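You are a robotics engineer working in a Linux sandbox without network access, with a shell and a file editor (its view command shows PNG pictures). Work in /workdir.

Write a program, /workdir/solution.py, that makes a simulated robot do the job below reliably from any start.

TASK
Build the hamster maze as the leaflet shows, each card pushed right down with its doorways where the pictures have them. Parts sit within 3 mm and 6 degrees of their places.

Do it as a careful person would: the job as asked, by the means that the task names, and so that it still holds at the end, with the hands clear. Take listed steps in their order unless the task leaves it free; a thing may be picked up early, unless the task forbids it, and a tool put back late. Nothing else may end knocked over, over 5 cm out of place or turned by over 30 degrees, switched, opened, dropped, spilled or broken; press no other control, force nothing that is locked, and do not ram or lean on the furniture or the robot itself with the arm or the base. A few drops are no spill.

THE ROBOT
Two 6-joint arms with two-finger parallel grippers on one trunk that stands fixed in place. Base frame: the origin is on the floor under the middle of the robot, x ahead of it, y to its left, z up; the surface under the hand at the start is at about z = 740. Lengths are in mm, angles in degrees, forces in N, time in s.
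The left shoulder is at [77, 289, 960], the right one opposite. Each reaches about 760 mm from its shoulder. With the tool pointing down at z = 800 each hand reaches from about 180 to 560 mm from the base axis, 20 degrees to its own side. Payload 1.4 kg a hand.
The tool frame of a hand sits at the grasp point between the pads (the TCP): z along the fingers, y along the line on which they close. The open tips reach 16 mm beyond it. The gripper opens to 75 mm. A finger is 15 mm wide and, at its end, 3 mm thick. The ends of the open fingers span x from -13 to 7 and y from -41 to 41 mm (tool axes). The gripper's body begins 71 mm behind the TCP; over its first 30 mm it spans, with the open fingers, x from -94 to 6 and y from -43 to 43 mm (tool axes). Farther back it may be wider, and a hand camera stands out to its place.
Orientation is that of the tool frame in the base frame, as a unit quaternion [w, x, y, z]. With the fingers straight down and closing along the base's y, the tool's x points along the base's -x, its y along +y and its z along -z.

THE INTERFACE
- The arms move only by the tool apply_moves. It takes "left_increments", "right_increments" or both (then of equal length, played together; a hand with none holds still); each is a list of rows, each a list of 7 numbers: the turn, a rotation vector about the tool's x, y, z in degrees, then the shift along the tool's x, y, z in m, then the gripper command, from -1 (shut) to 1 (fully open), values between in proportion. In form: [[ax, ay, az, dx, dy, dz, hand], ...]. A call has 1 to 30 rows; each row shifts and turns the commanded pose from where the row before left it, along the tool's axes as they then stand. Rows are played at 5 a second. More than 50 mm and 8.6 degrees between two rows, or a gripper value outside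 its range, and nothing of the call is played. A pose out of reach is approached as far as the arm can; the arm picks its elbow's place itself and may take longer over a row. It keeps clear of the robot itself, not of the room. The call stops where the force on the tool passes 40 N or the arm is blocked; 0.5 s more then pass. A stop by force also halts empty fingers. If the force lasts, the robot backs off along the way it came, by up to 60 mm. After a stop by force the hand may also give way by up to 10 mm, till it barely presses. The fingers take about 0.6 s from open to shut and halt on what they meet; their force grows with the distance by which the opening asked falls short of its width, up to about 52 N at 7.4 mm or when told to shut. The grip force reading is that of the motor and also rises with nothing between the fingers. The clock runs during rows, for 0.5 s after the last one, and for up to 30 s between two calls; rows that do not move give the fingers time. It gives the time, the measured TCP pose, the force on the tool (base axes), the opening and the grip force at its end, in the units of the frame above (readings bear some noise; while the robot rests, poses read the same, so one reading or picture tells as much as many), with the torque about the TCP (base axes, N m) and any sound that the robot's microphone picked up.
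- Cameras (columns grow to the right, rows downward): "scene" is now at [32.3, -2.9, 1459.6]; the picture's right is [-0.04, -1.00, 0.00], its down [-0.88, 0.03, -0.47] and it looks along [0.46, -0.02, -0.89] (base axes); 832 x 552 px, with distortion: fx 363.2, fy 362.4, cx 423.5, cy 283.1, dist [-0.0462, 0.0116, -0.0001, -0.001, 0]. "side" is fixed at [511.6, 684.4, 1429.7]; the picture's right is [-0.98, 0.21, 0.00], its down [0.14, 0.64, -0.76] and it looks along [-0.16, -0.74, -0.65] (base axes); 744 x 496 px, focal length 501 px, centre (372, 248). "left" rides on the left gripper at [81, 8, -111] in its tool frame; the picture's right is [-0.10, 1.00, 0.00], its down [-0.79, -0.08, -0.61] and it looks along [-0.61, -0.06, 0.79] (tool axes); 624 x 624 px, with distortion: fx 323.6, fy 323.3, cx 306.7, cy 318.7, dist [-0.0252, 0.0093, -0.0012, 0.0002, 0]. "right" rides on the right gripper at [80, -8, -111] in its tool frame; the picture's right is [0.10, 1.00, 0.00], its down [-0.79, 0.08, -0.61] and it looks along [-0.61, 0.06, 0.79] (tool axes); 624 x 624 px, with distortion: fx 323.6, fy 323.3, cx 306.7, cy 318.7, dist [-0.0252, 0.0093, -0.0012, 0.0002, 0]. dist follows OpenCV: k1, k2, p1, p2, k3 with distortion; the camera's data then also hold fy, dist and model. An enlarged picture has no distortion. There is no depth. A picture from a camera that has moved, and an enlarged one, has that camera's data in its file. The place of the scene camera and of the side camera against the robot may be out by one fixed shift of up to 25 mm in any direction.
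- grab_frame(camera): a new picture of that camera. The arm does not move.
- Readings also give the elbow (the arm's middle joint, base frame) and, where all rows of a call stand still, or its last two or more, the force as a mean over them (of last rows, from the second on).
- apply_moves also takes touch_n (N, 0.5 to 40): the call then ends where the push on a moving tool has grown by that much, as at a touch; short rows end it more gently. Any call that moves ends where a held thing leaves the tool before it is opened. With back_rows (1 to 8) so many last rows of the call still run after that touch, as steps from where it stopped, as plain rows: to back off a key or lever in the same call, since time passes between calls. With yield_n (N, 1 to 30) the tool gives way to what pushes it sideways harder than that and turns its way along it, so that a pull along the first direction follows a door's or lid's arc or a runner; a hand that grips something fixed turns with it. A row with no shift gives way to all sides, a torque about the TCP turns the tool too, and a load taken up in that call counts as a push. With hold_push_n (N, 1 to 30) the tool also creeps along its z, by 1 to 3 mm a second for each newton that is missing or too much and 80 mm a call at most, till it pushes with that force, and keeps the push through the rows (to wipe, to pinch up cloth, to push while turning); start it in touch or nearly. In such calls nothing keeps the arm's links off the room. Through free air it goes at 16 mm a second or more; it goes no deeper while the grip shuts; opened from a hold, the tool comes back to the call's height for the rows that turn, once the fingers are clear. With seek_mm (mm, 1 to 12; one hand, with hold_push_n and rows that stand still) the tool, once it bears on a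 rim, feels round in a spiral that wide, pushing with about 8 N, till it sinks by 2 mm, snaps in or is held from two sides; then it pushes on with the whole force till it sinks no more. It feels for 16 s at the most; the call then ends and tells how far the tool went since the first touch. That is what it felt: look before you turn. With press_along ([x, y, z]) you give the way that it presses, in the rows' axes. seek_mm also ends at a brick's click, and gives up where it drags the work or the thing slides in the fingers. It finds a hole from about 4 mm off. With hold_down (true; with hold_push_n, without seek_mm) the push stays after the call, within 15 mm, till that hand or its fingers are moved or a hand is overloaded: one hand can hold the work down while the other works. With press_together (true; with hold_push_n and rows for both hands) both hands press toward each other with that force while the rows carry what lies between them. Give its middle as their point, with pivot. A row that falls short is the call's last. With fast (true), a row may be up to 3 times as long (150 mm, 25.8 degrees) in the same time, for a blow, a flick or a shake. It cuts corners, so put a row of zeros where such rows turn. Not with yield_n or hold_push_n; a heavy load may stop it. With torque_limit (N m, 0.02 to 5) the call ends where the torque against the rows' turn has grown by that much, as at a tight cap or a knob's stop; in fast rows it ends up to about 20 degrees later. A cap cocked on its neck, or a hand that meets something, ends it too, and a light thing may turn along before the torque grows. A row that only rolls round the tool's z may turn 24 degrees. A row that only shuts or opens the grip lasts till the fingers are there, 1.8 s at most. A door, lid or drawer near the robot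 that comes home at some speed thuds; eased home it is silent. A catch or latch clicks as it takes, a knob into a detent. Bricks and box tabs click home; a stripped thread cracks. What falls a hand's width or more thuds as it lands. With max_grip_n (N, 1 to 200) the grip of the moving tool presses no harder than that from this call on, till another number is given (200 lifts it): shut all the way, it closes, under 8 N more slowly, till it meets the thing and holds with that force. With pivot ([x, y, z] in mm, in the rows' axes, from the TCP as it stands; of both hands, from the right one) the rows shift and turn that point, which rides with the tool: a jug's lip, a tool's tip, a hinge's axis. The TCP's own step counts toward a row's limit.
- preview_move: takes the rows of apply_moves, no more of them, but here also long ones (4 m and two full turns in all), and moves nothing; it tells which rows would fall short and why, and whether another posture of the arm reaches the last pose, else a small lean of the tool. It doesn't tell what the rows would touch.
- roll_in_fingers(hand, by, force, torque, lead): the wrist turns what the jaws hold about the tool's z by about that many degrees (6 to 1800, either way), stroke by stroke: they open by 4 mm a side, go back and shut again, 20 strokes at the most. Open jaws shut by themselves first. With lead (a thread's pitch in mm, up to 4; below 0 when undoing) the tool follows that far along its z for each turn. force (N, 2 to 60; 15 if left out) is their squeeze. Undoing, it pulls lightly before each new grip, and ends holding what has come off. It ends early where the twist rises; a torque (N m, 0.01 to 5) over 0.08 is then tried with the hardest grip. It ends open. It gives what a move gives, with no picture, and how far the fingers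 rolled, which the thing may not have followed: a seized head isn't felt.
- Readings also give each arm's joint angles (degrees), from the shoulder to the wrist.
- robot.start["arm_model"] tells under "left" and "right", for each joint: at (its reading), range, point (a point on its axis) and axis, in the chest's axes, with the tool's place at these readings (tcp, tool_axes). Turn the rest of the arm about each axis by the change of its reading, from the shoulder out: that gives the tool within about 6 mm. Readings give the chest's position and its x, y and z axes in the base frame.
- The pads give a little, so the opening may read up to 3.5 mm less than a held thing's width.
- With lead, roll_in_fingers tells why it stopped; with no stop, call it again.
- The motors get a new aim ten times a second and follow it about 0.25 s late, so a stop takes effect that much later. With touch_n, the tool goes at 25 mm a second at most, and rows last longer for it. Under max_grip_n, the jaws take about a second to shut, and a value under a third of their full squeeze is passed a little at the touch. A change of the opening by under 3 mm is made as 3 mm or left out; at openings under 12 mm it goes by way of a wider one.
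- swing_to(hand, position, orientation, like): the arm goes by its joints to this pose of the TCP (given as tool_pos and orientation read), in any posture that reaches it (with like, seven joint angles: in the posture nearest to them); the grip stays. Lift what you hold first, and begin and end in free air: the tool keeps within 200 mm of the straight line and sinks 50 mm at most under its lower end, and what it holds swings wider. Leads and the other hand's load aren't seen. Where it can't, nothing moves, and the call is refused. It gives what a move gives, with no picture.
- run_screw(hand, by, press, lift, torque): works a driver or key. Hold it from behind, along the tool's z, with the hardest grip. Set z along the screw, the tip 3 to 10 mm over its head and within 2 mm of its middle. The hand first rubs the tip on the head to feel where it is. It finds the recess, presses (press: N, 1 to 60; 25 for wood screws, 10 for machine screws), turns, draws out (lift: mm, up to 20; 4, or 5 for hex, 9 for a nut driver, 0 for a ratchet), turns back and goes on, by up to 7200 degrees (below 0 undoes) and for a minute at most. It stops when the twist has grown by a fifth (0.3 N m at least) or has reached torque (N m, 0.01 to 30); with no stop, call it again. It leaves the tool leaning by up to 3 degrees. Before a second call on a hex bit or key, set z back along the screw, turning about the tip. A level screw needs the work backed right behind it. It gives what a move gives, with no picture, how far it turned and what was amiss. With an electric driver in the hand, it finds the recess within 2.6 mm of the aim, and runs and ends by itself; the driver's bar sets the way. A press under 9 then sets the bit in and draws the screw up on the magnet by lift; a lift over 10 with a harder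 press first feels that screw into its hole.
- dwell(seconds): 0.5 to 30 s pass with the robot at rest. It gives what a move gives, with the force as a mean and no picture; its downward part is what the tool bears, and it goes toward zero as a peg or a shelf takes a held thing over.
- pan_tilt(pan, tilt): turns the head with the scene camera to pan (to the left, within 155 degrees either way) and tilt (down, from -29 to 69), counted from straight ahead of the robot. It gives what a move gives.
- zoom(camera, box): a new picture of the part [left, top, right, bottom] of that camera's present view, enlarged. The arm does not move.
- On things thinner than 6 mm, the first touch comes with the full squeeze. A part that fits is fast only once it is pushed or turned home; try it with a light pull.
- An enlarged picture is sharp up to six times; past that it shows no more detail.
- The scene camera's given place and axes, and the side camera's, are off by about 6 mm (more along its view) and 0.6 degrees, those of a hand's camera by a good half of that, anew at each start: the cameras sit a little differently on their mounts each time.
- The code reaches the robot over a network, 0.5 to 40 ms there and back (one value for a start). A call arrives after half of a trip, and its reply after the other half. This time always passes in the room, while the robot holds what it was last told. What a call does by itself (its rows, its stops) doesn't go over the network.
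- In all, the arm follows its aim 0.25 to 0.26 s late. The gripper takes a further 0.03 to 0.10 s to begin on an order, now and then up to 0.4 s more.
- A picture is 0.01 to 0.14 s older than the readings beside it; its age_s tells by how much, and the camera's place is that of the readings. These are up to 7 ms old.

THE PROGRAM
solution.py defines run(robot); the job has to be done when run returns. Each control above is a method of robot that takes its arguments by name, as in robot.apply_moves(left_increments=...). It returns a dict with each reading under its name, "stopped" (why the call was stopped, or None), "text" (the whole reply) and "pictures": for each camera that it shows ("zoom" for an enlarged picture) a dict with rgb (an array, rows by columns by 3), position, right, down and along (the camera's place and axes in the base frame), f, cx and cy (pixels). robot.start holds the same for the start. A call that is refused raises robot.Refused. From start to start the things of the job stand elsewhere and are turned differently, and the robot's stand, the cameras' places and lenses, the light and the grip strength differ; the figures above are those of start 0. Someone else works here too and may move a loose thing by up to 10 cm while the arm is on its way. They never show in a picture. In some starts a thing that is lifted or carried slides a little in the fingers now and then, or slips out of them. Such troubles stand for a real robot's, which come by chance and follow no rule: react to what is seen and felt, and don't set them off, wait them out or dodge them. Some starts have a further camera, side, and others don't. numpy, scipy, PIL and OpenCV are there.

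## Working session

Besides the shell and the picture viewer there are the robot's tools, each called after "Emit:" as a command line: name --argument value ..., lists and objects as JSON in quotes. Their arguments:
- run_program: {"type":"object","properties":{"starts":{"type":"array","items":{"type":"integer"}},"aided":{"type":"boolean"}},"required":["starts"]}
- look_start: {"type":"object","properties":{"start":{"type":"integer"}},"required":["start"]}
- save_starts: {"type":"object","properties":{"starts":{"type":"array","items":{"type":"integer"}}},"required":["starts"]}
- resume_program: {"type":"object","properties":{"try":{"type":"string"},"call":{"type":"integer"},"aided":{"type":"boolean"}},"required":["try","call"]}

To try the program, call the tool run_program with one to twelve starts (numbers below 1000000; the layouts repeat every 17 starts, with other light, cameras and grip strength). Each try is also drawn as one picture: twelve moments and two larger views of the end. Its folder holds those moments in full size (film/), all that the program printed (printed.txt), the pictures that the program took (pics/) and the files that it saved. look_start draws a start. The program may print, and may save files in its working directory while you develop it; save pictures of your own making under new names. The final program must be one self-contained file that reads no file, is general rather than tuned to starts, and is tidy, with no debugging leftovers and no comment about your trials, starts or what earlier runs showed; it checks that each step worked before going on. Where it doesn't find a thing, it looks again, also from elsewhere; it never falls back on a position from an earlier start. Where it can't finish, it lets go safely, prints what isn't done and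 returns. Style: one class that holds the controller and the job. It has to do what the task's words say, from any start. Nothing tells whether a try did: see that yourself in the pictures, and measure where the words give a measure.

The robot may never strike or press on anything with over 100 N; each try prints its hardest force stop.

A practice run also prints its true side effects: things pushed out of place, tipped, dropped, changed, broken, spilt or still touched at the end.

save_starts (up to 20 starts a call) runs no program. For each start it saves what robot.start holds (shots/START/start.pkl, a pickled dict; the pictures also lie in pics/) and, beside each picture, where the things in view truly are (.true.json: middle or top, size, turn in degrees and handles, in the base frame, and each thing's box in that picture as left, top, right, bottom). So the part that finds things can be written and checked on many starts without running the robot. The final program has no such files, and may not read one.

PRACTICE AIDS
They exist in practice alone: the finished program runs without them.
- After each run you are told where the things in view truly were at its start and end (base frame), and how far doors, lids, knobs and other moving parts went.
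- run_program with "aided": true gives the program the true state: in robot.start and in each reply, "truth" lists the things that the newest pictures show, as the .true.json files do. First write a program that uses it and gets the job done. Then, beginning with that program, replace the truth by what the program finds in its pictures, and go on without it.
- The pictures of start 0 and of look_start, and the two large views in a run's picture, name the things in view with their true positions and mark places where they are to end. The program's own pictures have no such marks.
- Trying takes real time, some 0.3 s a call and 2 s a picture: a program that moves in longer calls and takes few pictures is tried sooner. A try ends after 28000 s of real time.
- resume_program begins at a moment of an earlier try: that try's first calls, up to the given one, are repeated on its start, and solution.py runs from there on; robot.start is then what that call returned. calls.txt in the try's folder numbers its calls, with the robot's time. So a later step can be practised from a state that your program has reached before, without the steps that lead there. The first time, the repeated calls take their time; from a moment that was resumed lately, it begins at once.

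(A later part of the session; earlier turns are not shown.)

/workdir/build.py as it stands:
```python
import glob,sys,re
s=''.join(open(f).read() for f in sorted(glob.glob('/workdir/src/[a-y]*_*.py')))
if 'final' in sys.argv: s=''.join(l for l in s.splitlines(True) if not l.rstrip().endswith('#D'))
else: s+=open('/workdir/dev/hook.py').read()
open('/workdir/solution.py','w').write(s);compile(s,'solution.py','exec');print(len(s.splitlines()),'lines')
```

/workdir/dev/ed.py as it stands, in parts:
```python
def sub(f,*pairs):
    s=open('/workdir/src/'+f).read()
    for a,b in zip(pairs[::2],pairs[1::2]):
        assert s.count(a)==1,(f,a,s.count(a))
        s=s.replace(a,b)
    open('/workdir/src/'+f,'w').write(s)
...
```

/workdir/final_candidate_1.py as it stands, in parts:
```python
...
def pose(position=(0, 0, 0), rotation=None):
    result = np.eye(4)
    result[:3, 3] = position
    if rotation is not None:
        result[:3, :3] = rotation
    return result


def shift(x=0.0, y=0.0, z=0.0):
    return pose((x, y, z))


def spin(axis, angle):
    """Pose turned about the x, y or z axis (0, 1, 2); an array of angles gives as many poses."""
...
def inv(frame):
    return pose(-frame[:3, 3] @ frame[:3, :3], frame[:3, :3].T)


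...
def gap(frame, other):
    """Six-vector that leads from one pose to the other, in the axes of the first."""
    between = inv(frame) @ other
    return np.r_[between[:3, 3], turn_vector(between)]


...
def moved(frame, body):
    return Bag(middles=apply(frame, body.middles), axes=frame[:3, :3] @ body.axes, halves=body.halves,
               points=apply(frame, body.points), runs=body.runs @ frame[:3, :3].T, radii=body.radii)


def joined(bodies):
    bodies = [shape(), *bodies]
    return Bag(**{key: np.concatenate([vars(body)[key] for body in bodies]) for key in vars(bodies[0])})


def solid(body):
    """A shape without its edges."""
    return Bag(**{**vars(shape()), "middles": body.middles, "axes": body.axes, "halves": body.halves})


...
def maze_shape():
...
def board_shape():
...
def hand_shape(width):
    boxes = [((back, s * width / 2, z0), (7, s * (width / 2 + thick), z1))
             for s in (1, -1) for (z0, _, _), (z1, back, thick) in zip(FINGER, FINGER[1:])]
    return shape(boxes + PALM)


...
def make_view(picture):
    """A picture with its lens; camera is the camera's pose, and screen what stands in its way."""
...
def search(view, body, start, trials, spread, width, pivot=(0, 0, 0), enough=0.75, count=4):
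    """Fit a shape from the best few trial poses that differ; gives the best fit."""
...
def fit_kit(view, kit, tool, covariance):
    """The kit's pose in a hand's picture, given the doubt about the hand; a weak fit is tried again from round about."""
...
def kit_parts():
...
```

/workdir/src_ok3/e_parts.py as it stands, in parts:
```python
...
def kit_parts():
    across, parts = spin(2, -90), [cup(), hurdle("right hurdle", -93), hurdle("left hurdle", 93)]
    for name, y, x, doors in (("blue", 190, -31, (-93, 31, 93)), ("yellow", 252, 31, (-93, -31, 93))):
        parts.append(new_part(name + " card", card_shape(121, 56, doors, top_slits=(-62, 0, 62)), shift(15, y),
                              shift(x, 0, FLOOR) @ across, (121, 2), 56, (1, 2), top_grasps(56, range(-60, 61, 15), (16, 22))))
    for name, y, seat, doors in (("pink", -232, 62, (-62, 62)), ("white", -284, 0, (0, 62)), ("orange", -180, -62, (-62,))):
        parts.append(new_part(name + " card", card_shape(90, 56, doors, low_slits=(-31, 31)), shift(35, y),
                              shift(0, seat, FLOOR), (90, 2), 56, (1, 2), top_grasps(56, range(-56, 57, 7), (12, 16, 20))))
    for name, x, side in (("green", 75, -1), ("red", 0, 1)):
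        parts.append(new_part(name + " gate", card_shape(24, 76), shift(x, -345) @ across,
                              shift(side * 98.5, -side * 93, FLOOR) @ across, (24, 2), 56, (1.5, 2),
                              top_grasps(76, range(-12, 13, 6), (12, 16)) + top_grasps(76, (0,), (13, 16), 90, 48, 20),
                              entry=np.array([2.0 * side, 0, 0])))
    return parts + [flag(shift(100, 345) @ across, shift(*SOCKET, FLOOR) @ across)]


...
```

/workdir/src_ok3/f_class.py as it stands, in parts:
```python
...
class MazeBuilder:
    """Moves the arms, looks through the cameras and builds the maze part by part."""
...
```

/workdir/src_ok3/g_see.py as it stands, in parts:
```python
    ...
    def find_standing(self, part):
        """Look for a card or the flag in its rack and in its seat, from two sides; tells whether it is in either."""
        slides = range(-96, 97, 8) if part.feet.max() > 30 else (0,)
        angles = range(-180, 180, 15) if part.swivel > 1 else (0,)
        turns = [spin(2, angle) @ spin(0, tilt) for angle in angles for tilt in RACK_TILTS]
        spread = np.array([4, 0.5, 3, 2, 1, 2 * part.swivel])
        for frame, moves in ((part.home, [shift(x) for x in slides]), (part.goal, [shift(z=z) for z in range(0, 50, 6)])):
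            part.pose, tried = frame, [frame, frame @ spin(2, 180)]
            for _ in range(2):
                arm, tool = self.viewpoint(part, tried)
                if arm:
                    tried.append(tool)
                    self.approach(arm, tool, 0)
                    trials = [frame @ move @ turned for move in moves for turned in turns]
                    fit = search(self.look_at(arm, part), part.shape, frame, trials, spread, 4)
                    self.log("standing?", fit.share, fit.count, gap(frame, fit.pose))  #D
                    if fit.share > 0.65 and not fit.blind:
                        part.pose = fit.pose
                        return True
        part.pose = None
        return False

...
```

```bash
cd /workdir; grep -n -B12 -A6 "slipped" runs/033_start76/log.txt | cut -c1-150 | head -40
cat > /tmp/t226.py <<'E'
import json,sys,cv2,numpy as np,importlib.util
spec=importlib.util.spec_from_file_location('s','/workdir/final_candidate_1.py');s=importlib.util.module_from_spec(spec);spec.loader.exec_module(s)
np.set_printoptions(precision=1,suppress=True,linewidth=200)
parts=s.kit_parts();gate=parts[9];print(gate.name)
base=s.shift(-473,-60,-757)
done=[s.moved(p.goal,s.solid(p.shape)) for p in parts[:9]]
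kit=s.joined([s.maze_shape(),s.board_shape()]+done)
for n in ['843_right','854_left','857_left','868_right','875_left','944_right','950_right','955_left']:
    d='/workdir/runs/045_start226/pics/'+n
    p=json.load(open(d+'.json'));p['rgb']=cv2.imread(d+'.png')[:,:,::-1]
    v=s.make_view(p);v.camera=base@v.camera
    side=1 if 'left' in n else -1
    ax=np.array([[-0.10*side,1,0],[-0.79,-0.08*side,-0.61],[-0.61,-0.06*side,0.79]]);u,_,w=np.linalg.svd(ax.T)
    mount=s.pose([81,8*side,-111],u@w);tool=v.camera@s.inv(mount)
    v.screen=s.moved(tool,s.hand_shape(20))
    f=s.fit_kit(v,kit,tool,np.diag([15,15,15,3,3,3.])**2)
    v.camera=s.inv(f.pose)@v.camera
    v.screen=s.joined([s.moved(v.camera@s.inv(mount),s.hand_shape(20)),s.solid(kit)])
    out=[n,round(f.share,2)]
    for pitches in ((0,),(-9,-4.5,0,4.5,9),(-8,0,8)):
        trials=[gate.goal@s.shift(z=z)@s.spin(1,a)@s.spin(0,t) for z in range(0,50,6) for a in pitches for t in s.RACK_TILTS]
        r=s.search(v,gate.shape,gate.goal,trials,np.array([4,.5,3,2,1,1]),4)
        out+=[round(r.share,2),s.gap(gate.goal,r.pose)]
    print(*out)
E
python3 /tmp/t226.py
```

```text
237- 258 look left 0.85 488 [-0.06 -0.24  0.08  0.16  0.16  0.  ] [0.05 0.11 0.09 0.02]
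238- 259 follow 0.87 135 0.88 [-0.15  0.   -0.  ]
239- 259 at grasp [-0.01  0.01  0.86  0.02 -0.04  0.06]
240- 260 width 18.1
241- 261 look left 0.84 487 [ 0.22 -0.82 -0.16  0.25  0.16 -0.08] [0.04 0.1  0.09 0.02]
242- 261    TRUE striped hurdle [-172.   85.  -11.] yaw 70.0 tilt 91 foot -17.0
243- 262 gripped 0.25 34 [ 0.46  0.24 -0.05  0.13 -0.48 -1.58] [0.24 0.4  0.36 0.69 1.89 0.53] [-0.14  0.   -0.02  0.04 -0.54 -1.57]
244- 262 gripped 0.55 71 [ 1.35  1.48 -0.07 -2.27 -6.21 -4.19] [0.18 0.32 0.32 0.49 1.19 0.37] [ -0.79   6.07   1.11   8.31   0.4  -18.16]
245- 262 gripped 0.61 78 [ 2.12  1.07 -0.23  0.98  1.7   2.89] [0.16 0.32 0.31 0.43 0.89 0.38] [ -0.49   5.26   0.72   5.82  -0.13 -20.83]
246-STOPPED 263 stopped in row 4 (left hand): the held thing left the tool; the commanded pose is now the measured one
247-SOUND 263 ['stopped in row 4 (left hand): the held thing left the tool; the commanded pose is now the measured one']
248- 263 SHORT left stopped in row 4 (left hand): the held thing left the tool; the commanded pose is now the measured one []
249: 264 SETBACK the left hurdle has slipped out of the fingers
250- 265 route 1 0.0 35
251- 268 look left 0.9 1167 [ 0.04 -0.12  0.22 -0.07 -0.07 -0.05] [0.06 0.09 0.12 0.02]
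252- 268    TRUE striped hurdle [-175.   85.  -11.] yaw 71.0 tilt 90 foot -17.0
253- 269 examine left hurdle [-173.32   86.1     0.29] 0.78 110 1.0 [-174.73   85.53  -11.  ] [-0.94  0.33  0.  ] [(1.0, 90), (0.84, 134), (0.82, 45),
254- 269 study [1.   0.84 0.82 0.79]
255- 269 PICK left hurdle right 41.0 width 18 gape 8.27 (-18, 0, -4) [-0.19  0.41 -0.89] [-170.51   82.62    7.36]
red gate
843_right 0.79 0.39 [-3.8 -0.  19.   0.4 -0.3  0. ] 0.85 [ 0.1  0.  36.1  3.  -8.9  0.2] 0.84 [-0.1  0.  36.2  3.3 -8.6  0.1]
854_left 0.79 0.34 [-1.  -0.  35.7  0.2 -0.1 -0. ] 0.96 [ 1.9  0.2 32.2 -5.3 -9.5 -0.4] 0.96 [ 1.6  0.2 32.2 -5.2 -9.1 -0.3]
857_left 0.94 0.26 [-2.6 -0.1 35.3 -4.5  0.1 -0. ] 0.87 [ 1.2  0.1 33.9 -1.2 -9.4 -0.2] 0.85 [ 0.8  0.  34.1 -0.8 -9.1 -0.1]
868_right 0.82 0.45 [-1.2  0.  23.5  4.9  0.2 -0.1] 0.8 [ 1.3  0.1 34.3 -0.4 -9.8 -0.5] 0.71 [ 0.9  0.  34.6  0.5 -8.6 -0.1]
875_left 0.83 0.85 [ 0.  -0.1 29.9 -0.7  0.  -0.1] 0.78 [-0.5  0.  30.  -1.6  9.1 -0.5] 0.8 [-0.1 -0.  30.7 -1.6  7.9 -0.5]
944_right 0.81 0.43 [-2.1 -0.  20.  -0.1 -0.2  0.1] 0.81 [ 1.2  0.1 35.   0.1 -9.9 -0.3] 0.74 [ 0.8  0.  35.4  1.  -8.8  0. ]
950_right 0.88 0.61 [-0.5 -0.1 25.4  4.6 -0.  -0.1] 0.97 [ 1.5  0.1 34.8 -0.1 -9.8 -0.8] 0.99 [ 1.3  0.1 34.8  0.5 -9.1 -0.8]
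955_left 0.86 0.28 [-2.3 -0.  36.8  0.2 -0.  -0.1] 0.77 [ 1.5 -0.  35.5 -0.9 -9.9 -0.2] 0.75 [ 1.3 -0.  35.1 -1.4 -9.4 -0.2]
```

```bash
cd /workdir; python3 - <<'E'
exec(open('dev/ed.py').read())
sub('e_parts.py','entry=np.array([2.0 * side, 0, 0])))','entry=np.array([2.0 * side, 0, 0]), footing=0.65))')
sub('g_see.py','''        slides = range(-96, 97, 8) if part.feet.max() > 30 else (0,)
''','''        slides = [shift(x) for x in (range(-96, 97, 8) if part.feet.max() > 30 else (0,))]
        jams = [shift(z=z) @ spin(1, pitch) for z in range(0, 50, 6) for pitch in (0, -4.5, 4.5, -9, 9)]
''','''((part.home, [shift(x) for x in slides]), (part.goal, [shift(z=z) for z in range(0, 50, 6)])):''','''((part.home, slides), (part.goal, jams)):''')
E
grep -n "STEPS" src/*.py
cat > dev/ledge.py <<'E'
MazeBuilder.MAXT=6000;MazeBuilder.MAXSET=5;MazeBuilder.STEPS=[6,7]
_tries={}
_lu,_sk=MazeBuilder.line_up,MazeBuilder.sink
def _bias(arm):
    if not arm.held: return np.eye(4)
    return shift(2.2 if 'red' in arm.held.name else -2.2) if _tries.get(arm.held.name,0)<1 else np.eye(4)
def _line(self,arm,goal,*a): return _lu(self,arm,goal@_bias(arm),*a)
def _sink(self,arm,goal,*a,**k):
    r=_sk(self,arm,goal@_bias(arm),*a,**k)
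    if arm.held: _tries[arm.held.name]=_tries.get(arm.held.name,0)+1
    return r
MazeBuilder.line_up,MazeBuilder.sink=_line,_sink
E
python3 dev/mk.py dev/ledge.py
```

```text
src/h_job.py:292:            steps = [steps[k] for k in self.STEPS]  #D
2088 lines
```

Emit:
run_program --starts '[226,220,213,203,221,218]' --aided true

```text
start 226: the program ran to its end; ended at 281 s after 181 calls; force stops 0; side effects: none; picture: runs/047_start226/film.png
truly, at the start (base frame, mm): striped hurdle middle [635.0, 414.0, 746.0], turned 89.0 degrees; striped hurdle middle [426.0, 378.0, 766.0], turned -172.0 degrees; purple treat cup middle [561.0, 470.0, 751.0], turned -175.0 degrees; blue maze card middle [488.0, 250.0, 785.0], turned 0.0 degrees; yellow maze card middle [488.0, 312.0, 785.0], turned 0.0 degrees; pink maze card middle [508.0, -172.0, 785.0], turned 0.0 degrees; white maze card middle [508.0, -224.0, 785.0], turned 0.0 degrees; orange maze card middle [508.0, -120.0, 785.0], turned 0.0 degrees; green start gate middle [548.0, -285.0, 795.0], turned -90.0 degrees; red goal gate middle [473.0, -285.0, 795.0], turned -90.0 degrees; black maze flag middle [573.0, 387.0, 814.0], turned -90.0 degrees
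truly, at the end (base frame, mm): striped hurdle middle [635.0, 414.0, 746.0], turned 89.0 degrees; striped hurdle middle [426.0, 378.0, 766.0], turned -173.0 degrees; purple treat cup middle [561.0, 470.0, 751.0], turned -175.0 degrees; blue maze card middle [488.0, 250.0, 785.0], turned 0.0 degrees; yellow maze card middle [488.0, 312.0, 785.0], turned 0.0 degrees; pink maze card middle [508.0, -172.0, 785.0], turned 0.0 degrees; white maze card middle [508.0, -224.0, 785.0], turned 0.0 degrees; orange maze card middle [508.0, -120.0, 785.0], turned 0.0 degrees; green start gate middle [375.0, 154.0, 801.0], turned -90.0 degrees; red goal gate middle [570.0, -34.0, 801.0], turned -90.0 degrees; black maze flag middle [573.0, 387.0, 814.0], turned -90.0 degrees
Not in place: purple cup, right hurdle, left hurdle, blue card, yellow card, pink card, white card, orange card, flag
real 400 cpu 53 {'apply_moves': 165, 'dwell': 85, 'grab_frame': 35, 'pan_tilt': 9, 'zoom': 14, 'swing_to': 20}

start 220: the program ran to its end; ended at 280 s after 201 calls; force stops 0; side effects: none; picture: runs/047_start220/film.png
truly, at the start (base frame, mm): striped hurdle middle [413.0, 516.0, 766.0], turned 137.0 degrees; striped hurdle middle [471.0, 317.0, 766.0], turned -171.0 degrees; purple treat cup middle [270.0, 570.0, 751.0], turned -45.0 degrees; blue maze card middle [438.0, 350.0, 785.0], turned 0.0 degrees; yellow maze card middle [438.0, 412.0, 785.0], turned 0.0 degrees; pink maze card middle [458.0, -72.0, 785.0], turned 0.0 degrees; white maze card middle [458.0, -124.0, 785.0], turned 0.0 degrees; orange maze card middle [458.0, -20.0, 785.0], turned 0.0 degrees; green start gate middle [498.0, -185.0, 795.0], turned -90.0 degrees; red goal gate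 middle [423.0, -185.0, 795.0], turned -90.0 degrees; black maze flag middle [523.0, 487.0, 814.0], turned -90.0 degrees; maze base middle [423.0, 160.0, 788.0], turned -90.0 degrees; hamster maze kit board middle [423.0, 160.0, 758.0], turned -90.0 degrees
truly, at the end (base frame, mm): striped hurdle middle [413.0, 516.0, 766.0], turned 137.0 degrees; striped hurdle middle [471.0, 317.0, 766.0], turned -171.0 degrees; purple treat cup middle [270.0, 570.0, 751.0], turned -45.0 degrees; blue maze card middle [438.0, 350.0, 785.0], turned 0.0 degrees; yellow maze card middle [438.0, 412.0, 785.0], turned 0.0 degrees; pink maze card middle [458.0, -72.0, 785.0], turned 0.0 degrees; white maze card middle [458.0, -124.0, 785.0], turned 0.0 degrees; orange maze card middle [458.0, -20.0, 785.0], turned 0.0 degrees; green start gate middle [326.0, 254.0, 801.0], turned -91.0 degrees; red goal gate middle [521.0, 65.0, 801.0], turned -90.0 degrees; black maze flag middle [523.0, 487.0, 814.0], turned -90.0 degrees
Not in place: purple cup, right hurdle, left hurdle, blue card, yellow card, pink card, white card, orange card, flag
real 402 cpu 44 {'apply_moves': 168, 'dwell': 98, 'grab_frame': 36, 'pan_tilt': 10, 'zoom': 7, 'swing_to': 21}

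start 213: the program ran to its end; ended at 234 s after 163 calls; force stops 0; side effects: none; picture: runs/047_start213/film.png
truly, at the start (base frame, mm): striped hurdle middle [461.0, 237.0, 766.0], turned 175.0 degrees; striped hurdle middle [646.0, 127.0, 766.0], turned 180.0 degrees; purple treat cup middle [495.0, 374.0, 751.0], turned 180.0 degrees; blue maze card middle [538.0, 150.0, 785.0], turned 0.0 degrees; yellow maze card middle [538.0, 212.0, 785.0], turned 0.0 degrees; pink maze card middle [558.0, -272.0, 785.0], turned 0.0 degrees; white maze card middle [558.0, -324.0, 785.0], turned 0.0 degrees; orange maze card middle [558.0, -220.0, 785.0], turned 0.0 degrees; green start gate middle [598.0, -385.0, 795.0], turned -90.0 degrees; red goal gate middle [523.0, -385.0, 795.0], turned -90.0 degrees; black maze flag middle [623.0, 287.0, 814.0], turned -90.0 degrees
truly, at the end (base frame, mm): striped hurdle middle [461.0, 237.0, 766.0], turned 175.0 degrees; striped hurdle middle [646.0, 127.0, 766.0], turned 179.0 degrees; purple treat cup middle [495.0, 374.0, 751.0], turned 180.0 degrees; blue maze card middle [538.0, 150.0, 785.0], turned 0.0 degrees; yellow maze card middle [538.0, 212.0, 785.0], turned 0.0 degrees; pink maze card middle [558.0, -272.0, 785.0], turned 0.0 degrees; white maze card middle [558.0, -324.0, 785.0], turned 0.0 degrees; orange maze card middle [558.0, -220.0, 785.0], turned 0.0 degrees; green start gate middle [425.0, 53.0, 801.0], turned -90.0 degrees; red goal gate middle [622.0, -133.0, 801.0], turned -90.0 degrees; black maze flag middle [623.0, 287.0, 814.0], turned -90.0 degrees
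Not in place: purple cup, right hurdle, left hurdle, blue card, yellow card, pink card, white card, orange card, flag
real 321 cpu 28 {'apply_moves': 141, 'dwell': 81, 'grab_frame': 32, 'pan_tilt': 5, 'zoom': 6, 'swing_to': 10}

start 203: the program ran to its end; ended at 277 s after 201 calls; force stops 0; side effects: none; picture: runs/047_start203/film.png
truly, at the start (base frame, mm): striped hurdle middle [413.0, 516.0, 766.0], turned 137.0 degrees; striped hurdle middle [471.0, 317.0, 766.0], turned -171.0 degrees; purple treat cup middle [270.0, 570.0, 751.0], turned -45.0 degrees; blue maze card middle [438.0, 350.0, 785.0], turned 0.0 degrees; yellow maze card middle [438.0, 412.0, 785.0], turned 0.0 degrees; pink maze card middle [458.0, -72.0, 785.0], turned 0.0 degrees; white maze card middle [458.0, -124.0, 785.0], turned 0.0 degrees; orange maze card middle [458.0, -20.0, 785.0], turned 0.0 degrees; green start gate middle [498.0, -185.0, 795.0], turned -90.0 degrees; red goal gate middle [423.0, -185.0, 795.0], turned -90.0 degrees; black maze flag middle [523.0, 487.0, 814.0], turned -90.0 degrees
truly, at the end (base frame, mm): striped hurdle middle [413.0, 516.0, 766.0], turned 137.0 degrees; striped hurdle middle [471.0, 317.0, 766.0], turned -171.0 degrees; purple treat cup middle [270.0, 570.0, 751.0], turned -45.0 degrees; blue maze card middle [438.0, 350.0, 785.0], turned 0.0 degrees; yellow maze card middle [438.0, 412.0, 785.0], turned 0.0 degrees; pink maze card middle [458.0, -72.0, 785.0], turned 0.0 degrees; white maze card middle [458.0, -124.0, 785.0], turned 0.0 degrees; orange maze card middle [458.0, -20.0, 785.0], turned 0.0 degrees; green start gate middle [325.0, 254.0, 801.0], turned -90.0 degrees; red goal gate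 middle [521.0, 66.0, 801.0], turned -90.0 degrees; black maze flag middle [523.0, 487.0, 814.0], turned -90.0 degrees
Not in place: purple cup, right hurdle, left hurdle, blue card, yellow card, pink card, white card, orange card, flag
real 389 cpu 42 {'apply_moves': 166, 'dwell': 95, 'grab_frame': 37, 'pan_tilt': 9, 'zoom': 7, 'swing_to': 22}

start 221: the program ran to its end; ended at 235 s after 162 calls; force stops 0; side effects: none; picture: runs/047_start221/film.png
truly, at the start (base frame, mm): striped hurdle middle [537.0, 96.0, 746.0], turned 92.0 degrees; striped hurdle middle [277.0, 370.0, 749.0], turned 44.0 degrees; purple treat cup middle [517.0, 13.0, 768.0], turned -5.0 degrees; blue maze card middle [388.0, 150.0, 785.0], turned 0.0 degrees; yellow maze card middle [388.0, 212.0, 785.0], turned 0.0 degrees; pink maze card middle [408.0, -272.0, 785.0], turned 0.0 degrees; white maze card middle [408.0, -324.0, 785.0], turned 0.0 degrees; orange maze card middle [408.0, -220.0, 785.0], turned 0.0 degrees; green start gate middle [448.0, -385.0, 795.0], turned -90.0 degrees; red goal gate middle [373.0, -385.0, 795.0], turned -90.0 degrees; black maze flag middle [473.0, 287.0, 814.0], turned -90.0 degrees; maze base middle [373.0, -40.0, 788.0], turned -90.0 degrees; hamster maze kit board middle [373.0, -40.0, 758.0], turned -90.0 degrees; hamster maze leaflet middle [672.0, 28.0, 873.0], turned -86.0 degrees
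truly, at the end (base frame, mm): striped hurdle middle [537.0, 96.0, 746.0], turned 92.0 degrees; striped hurdle middle [277.0, 370.0, 749.0], turned 44.0 degrees; purple treat cup middle [517.0, 13.0, 768.0], turned -5.0 degrees; blue maze card middle [388.0, 150.0, 785.0], turned 0.0 degrees; yellow maze card middle [388.0, 212.0, 785.0], turned 0.0 degrees; pink maze card middle [408.0, -272.0, 785.0], turned 0.0 degrees; white maze card middle [408.0, -324.0, 785.0], turned 0.0 degrees; orange maze card middle [408.0, -220.0, 785.0], turned 0.0 degrees; green start gate middle [274.0, 53.0, 801.0], turned -90.0 degrees; red goal gate middle [472.0, -134.0, 801.0], turned -90.0 degrees; black maze flag middle [473.0, 287.0, 814.0], turned -90.0 degrees
Not in place: purple cup, right hurdle, left hurdle, blue card, yellow card, pink card, white card, orange card, flag
real 316 cpu 28 {'apply_moves': 140, 'dwell': 73, 'grab_frame': 35, 'pan_tilt': 6, 'zoom': 15, 'swing_to': 8}

start 218: the program ran to its end; ended at 237 s after 159 calls; force stops 0; side effects: none; picture: runs/047_start218/film.png
truly, at the start (base frame, mm): striped hurdle middle [358.0, 427.0, 766.0], turned -61.0 degrees; striped hurdle middle [289.0, 284.0, 766.0], turned -112.0 degrees; purple treat cup middle [482.0, 519.0, 751.0], turned -179.0 degrees; blue maze card middle [438.0, 300.0, 785.0], turned 0.0 degrees; yellow maze card middle [438.0, 362.0, 785.0], turned 0.0 degrees; pink maze card middle [458.0, -122.0, 785.0], turned 0.0 degrees; white maze card middle [458.0, -174.0, 785.0], turned 0.0 degrees; orange maze card middle [458.0, -70.0, 785.0], turned 0.0 degrees; green start gate middle [498.0, -235.0, 795.0], turned -90.0 degrees; red goal gate middle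 [423.0, -235.0, 795.0], turned -90.0 degrees; black maze flag middle [523.0, 437.0, 814.0], turned -90.0 degrees
truly, at the end (base frame, mm): striped hurdle middle [358.0, 427.0, 766.0], turned -61.0 degrees; striped hurdle middle [289.0, 284.0, 766.0], turned -112.0 degrees; purple treat cup middle [482.0, 519.0, 751.0], turned -179.0 degrees; blue maze card middle [438.0, 300.0, 785.0], turned 0.0 degrees; yellow maze card middle [438.0, 362.0, 785.0], turned 0.0 degrees; pink maze card middle [458.0, -122.0, 785.0], turned 0.0 degrees; white maze card middle [458.0, -174.0, 785.0], turned 0.0 degrees; orange maze card middle [458.0, -70.0, 785.0], turned 0.0 degrees; green start gate middle [325.0, 203.0, 801.0], turned -90.0 degrees; red goal gate middle [522.0, 17.0, 801.0], turned -90.0 degrees; black maze flag middle [523.0, 437.0, 814.0], turned -90.0 degrees
Not in place: purple cup, right hurdle, left hurdle, blue card, yellow card, pink card, white card, orange card, flag
real 345 cpu 28 {'apply_moves': 159, 'dwell': 80, 'grab_frame': 40, 'pan_tilt': 6, 'zoom': 6, 'swing_to': 9}
```

```bash
cd /workdir; for s in 226 220 213 203 221 218; do echo -n "$s: "; ./Q $s | tr '\n' '|'; echo; ./L $s | grep "CAUGHT\|SETBACK\|STOPPED\|SOUND" | cut -c1-120; done; ./L 220 | grep -v "route\|look \|overview\|side view\|standing" | cut -c1-130 | head -70
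```

```text
226: |22 green gate right 9.3 IN True |108 red gate right 9.2 IN True |
220: |21 green gate right 12.0 C@86 IN True |132 red gate left 10.7 IN True |
 86 CAUGHT [-2.09 -0.07 42.41 -2.08 -0.23 41.85]
213: |21 green gate right 24.5 IN True |96 red gate right 28.6 SLID@120 IN True |
203: |21 green gate right 11.5 C@76 IN True |129 red gate left 10.6 IN True |
 76 CAUGHT [-2.6 0.29 43.46 -2.62 0.45 42.85]
221: |22 green gate right 2.4 IN True |90 red gate right 2.6 IN True |
218: |21 green gate right 7.1 IN True |93 red gate right 9.9 IN True |
 4 mount left 0.97 [1.13 1.35 0.62 -0.01 0.13 0.46]
 8 mount right 0.98 [-3.46 -1.84 -10.6 0.2 0.2 0.01]
 11 kit 0.83 [438.38 171.52 758.22] [0.05 -0.43 0.22]
 11 leaflet 0.97 [204.89 3.64 -16.99] -3.28
 21 sighting purple cup [-152 408 9] 1.02 [-152.84 410.02 -6.]
 21 sighting right hurdle [-8 358 9] 1.16 [-9.71 356.34 9.]
 21 sighting left hurdle [54 162 9] 0.99 [48.36 157.04 9.]
 21 PICK green gate right 12.0 width 4 span 4 gape 22 [0. 0.71 -0.71] [75. -367.61 76.02]
 44 at grasp [-0.39 -0.29 -0.02 0.31 1.07 -0.52]
 45 width 3.1
 49 held 0.87 53 [-0. 0.04 -0. -0.09 -0. -0.18] slid 0.91 53 [-0. -2.21 0.63] 6.0 
 49 TRUE held minus est [-0.21 0.69 -0.12] tilt 0 est 0.45
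 49 PLACE 6.1 [-98.5 93. 6.] [0. 0. 1.] True
 57 closely 0.82 91 [-0.33 0. 0.22 0.01 0.23 -0.05] slid 0.82 91 [-0.37 0.26 0.26] 0.13 
 57 TRUE held minus est [0.54 -0.11 -0.34] tilt 1 est 0.79
 62 held 0.85 52 [-0. -0.04 -0. 0.07 0. -0.04] slid 0.82 50 [-0. 0.1 0.81] 1.84 
 62 TRUE held minus est [-0.07 -0.26 0.42] tilt 0 est 0.67
 62 hover [1.11 1.05 54.8 1.11 0.93 55.2] -2.31
 69 held 0.79 49 [-0. 0. -0. 0.07 0. -0.01] slid 0.87 54 [-0. 0.09 0.91] 2.04 
 69 TRUE held minus est [0.39 -0.69 -0.44] tilt 1 est 1.1
 69 hover [0.17 -0.66 54.88 0.09 0.2 55.12] 8.46
 71 down [-1.6 -1.14 63.11 0.97 0.41 1.01]
 73 down [0.47 -2.15 51.71 0.4 -0.5 0.99]
 75 down [-1.14 -0.55 46.49 0.12 0.01 0.61]
 77 down [-1.25 -1.31 42.28 -0.33 0.11 -0.08]
 79 down [-1.57 -1.19 41.86 -0.26 0.21 -0.05]
 81 down [-1.33 -1.25 41.1 -0.22 0.18 -0.08]
 86 closely 0.82 65 [0.85 -0.03 0.03 -0.32 -0.23 0.03] slid 0.8 63 [0.97 0.17 -0.41] 0.68 
 86 TRUE held minus est [-0.25 0.68 -0.49] tilt 1 est 0.94
 86 CAUGHT [-2.09 -0.07 42.41 -2.08 -0.23 41.85]
 93 held 0.85 52 [0. -0.06 -0. 0.23 0. 0.06] slid 0.88 54 [0. -0.11 1.05] 1.99 
 93 TRUE held minus est [0.41 0.19 0.86] tilt 0 est 0.43
 93 hover [0.01 -1.09 54.99 -0. -0.97 55.01] 3.53
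 95 down [-1.12 -2.55 58.74 0.34 0.27 0.18]
 97 down [-0.4 -3.02 55.9 0.19 0.02 0.19]
 99 down [0.17 -3.29 53.24 0.05 -0.19 0.19]
 101 down [-1.34 0.24 44.93 -0.18 0.24 0.14]
 103 down [0.33 0.57 37.77 -0.1 -0.24 0.09]
 105 down [0.34 0.4 29.05 0.04 0.07 -0.19]
 107 down [-0.77 -0.02 26.58 0.02 0.13 -0.08]
 109 down [-0.01 -0.54 19.55 0.04 0.19 -0.02]
 111 down [0.3 -0.19 11.92 -0.02 -0.11 0.12]
 113 down [0.09 0.17 5.41 0.03 -0.04 0.04]
 115 down [-0.96 -0.04 -0.64 0.12 0.28 -0.14]
 115 IN green gate True
 132 TRUE green start gate [-98. 94. 44.] yaw -90.0 tilt 0 foot 6.0
 132 inspect left 0.96 102 [-0.71 0.27 0.14 -0.07 0.05 -0.06] [0.39 0.18 0.37 0.1 0.34 0.14]
 132 placed True
 132 PICK red gate left 10.7 width 4 span 4 gape 22 [0. -0.64 -0.77] [-0. -323.48 76.9]
 151 at grasp [-0.83 -0.15 -0.3 -0.61 0.38 0.14]
 152 width 3.1
 156 held 0.88 52 [-0. 0.07 -0. -0.07 -0. 0.08] slid 0.82 49 [-0.01 -0.65 -1.47] 3.74 
 156 TRUE held minus est [0.39 -0.78 -0.75] tilt 1 est 0.68
 156 PLACE 5.2 [98.5 -93. 6.] [0. 0. 1.] True
 163 closely 0.81 119 [1.11 -0.07 -0.25 -0.18 0.02 -0.2] slid 0.82 121 [1.15 -0.23 -0.04] 0.16 
 163 TRUE held minus est [-0.7 -0.04 0.55] tilt 2 est 1.84
 168 held 0.74 49 [0. 0. -0. 0.07 0. -0.01] slid 0.8 53 [-0.01 -1.45 -3.47] 8.67 
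 168 TRUE held minus est [-1.16 -0.61 0.41] tilt 0 est 0.21
 168 hover [-0.31 -0.2 55.11 -0.29 -0.37 54.89] 1.83
 170 down [-0.86 0.39 49.15 -0.99 0.43 -0.2]
 172 down [-1.1 -1.43 36.8 -0.37 0.14 0.19]
 174 down [-0.91 -1.15 27.81 -0.38 0.14 0.17]
 176 down [-0.99 -0.83 22.26 -0.31 0.2 -0.14]
 178 down [-0.93 -1.04 12.88 -0.16 0.08 0.17]
 180 down [-0.69 -0.9 6.46 -0.21 0.09 0.13]
 182 down [-0.67 -0.75 1.85 -0.13 0.09 -0.01]
 184 down [-0.31 -0.82 -1.28 -0.27 0.04 -0.02]
 184 IN red gate True
 199 TRUE red goal gate [98. -95. 44.] yaw -90.0 tilt 0 foot 6.0
 199 inspect left 0.78 61 [0.98 -0.02 -0.19 0.06 -0.14 0.05] [0.47 0.36 0.34 0.32 0.41 0.19]
```

```bash
cd /workdir; python3 build.py final; diff final_candidate_1.py solution.py; python3 -m py_compile solution.py && awk 'length>130' solution.py | wc -l; cp solution.py final_candidate_2.py; md5sum solution.py
```

```text
2000 lines
1020c1020
<                               entry=np.array([2.0 * side, 0, 0])))
---
>                               entry=np.array([2.0 * side, 0, 0]), footing=0.65))
1576c1576,1577
<         slides = range(-96, 97, 8) if part.feet.max() > 30 else (0,)
---
>         slides = [shift(x) for x in (range(-96, 97, 8) if part.feet.max() > 30 else (0,))]
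>         jams = [shift(z=z) @ spin(1, pitch) for z in range(0, 50, 6) for pitch in (0, -4.5, 4.5, -9, 9)]
1580c1581
<         for frame, moves in ((part.home, [shift(x) for x in slides]), (part.goal, [shift(z=z) for z in range(0, 50, 6)])):
---
>         for frame, moves in ((part.home, slides), (part.goal, jams)):
0
f2b9a669b8785f4a85526525229f7029  solution.py
```

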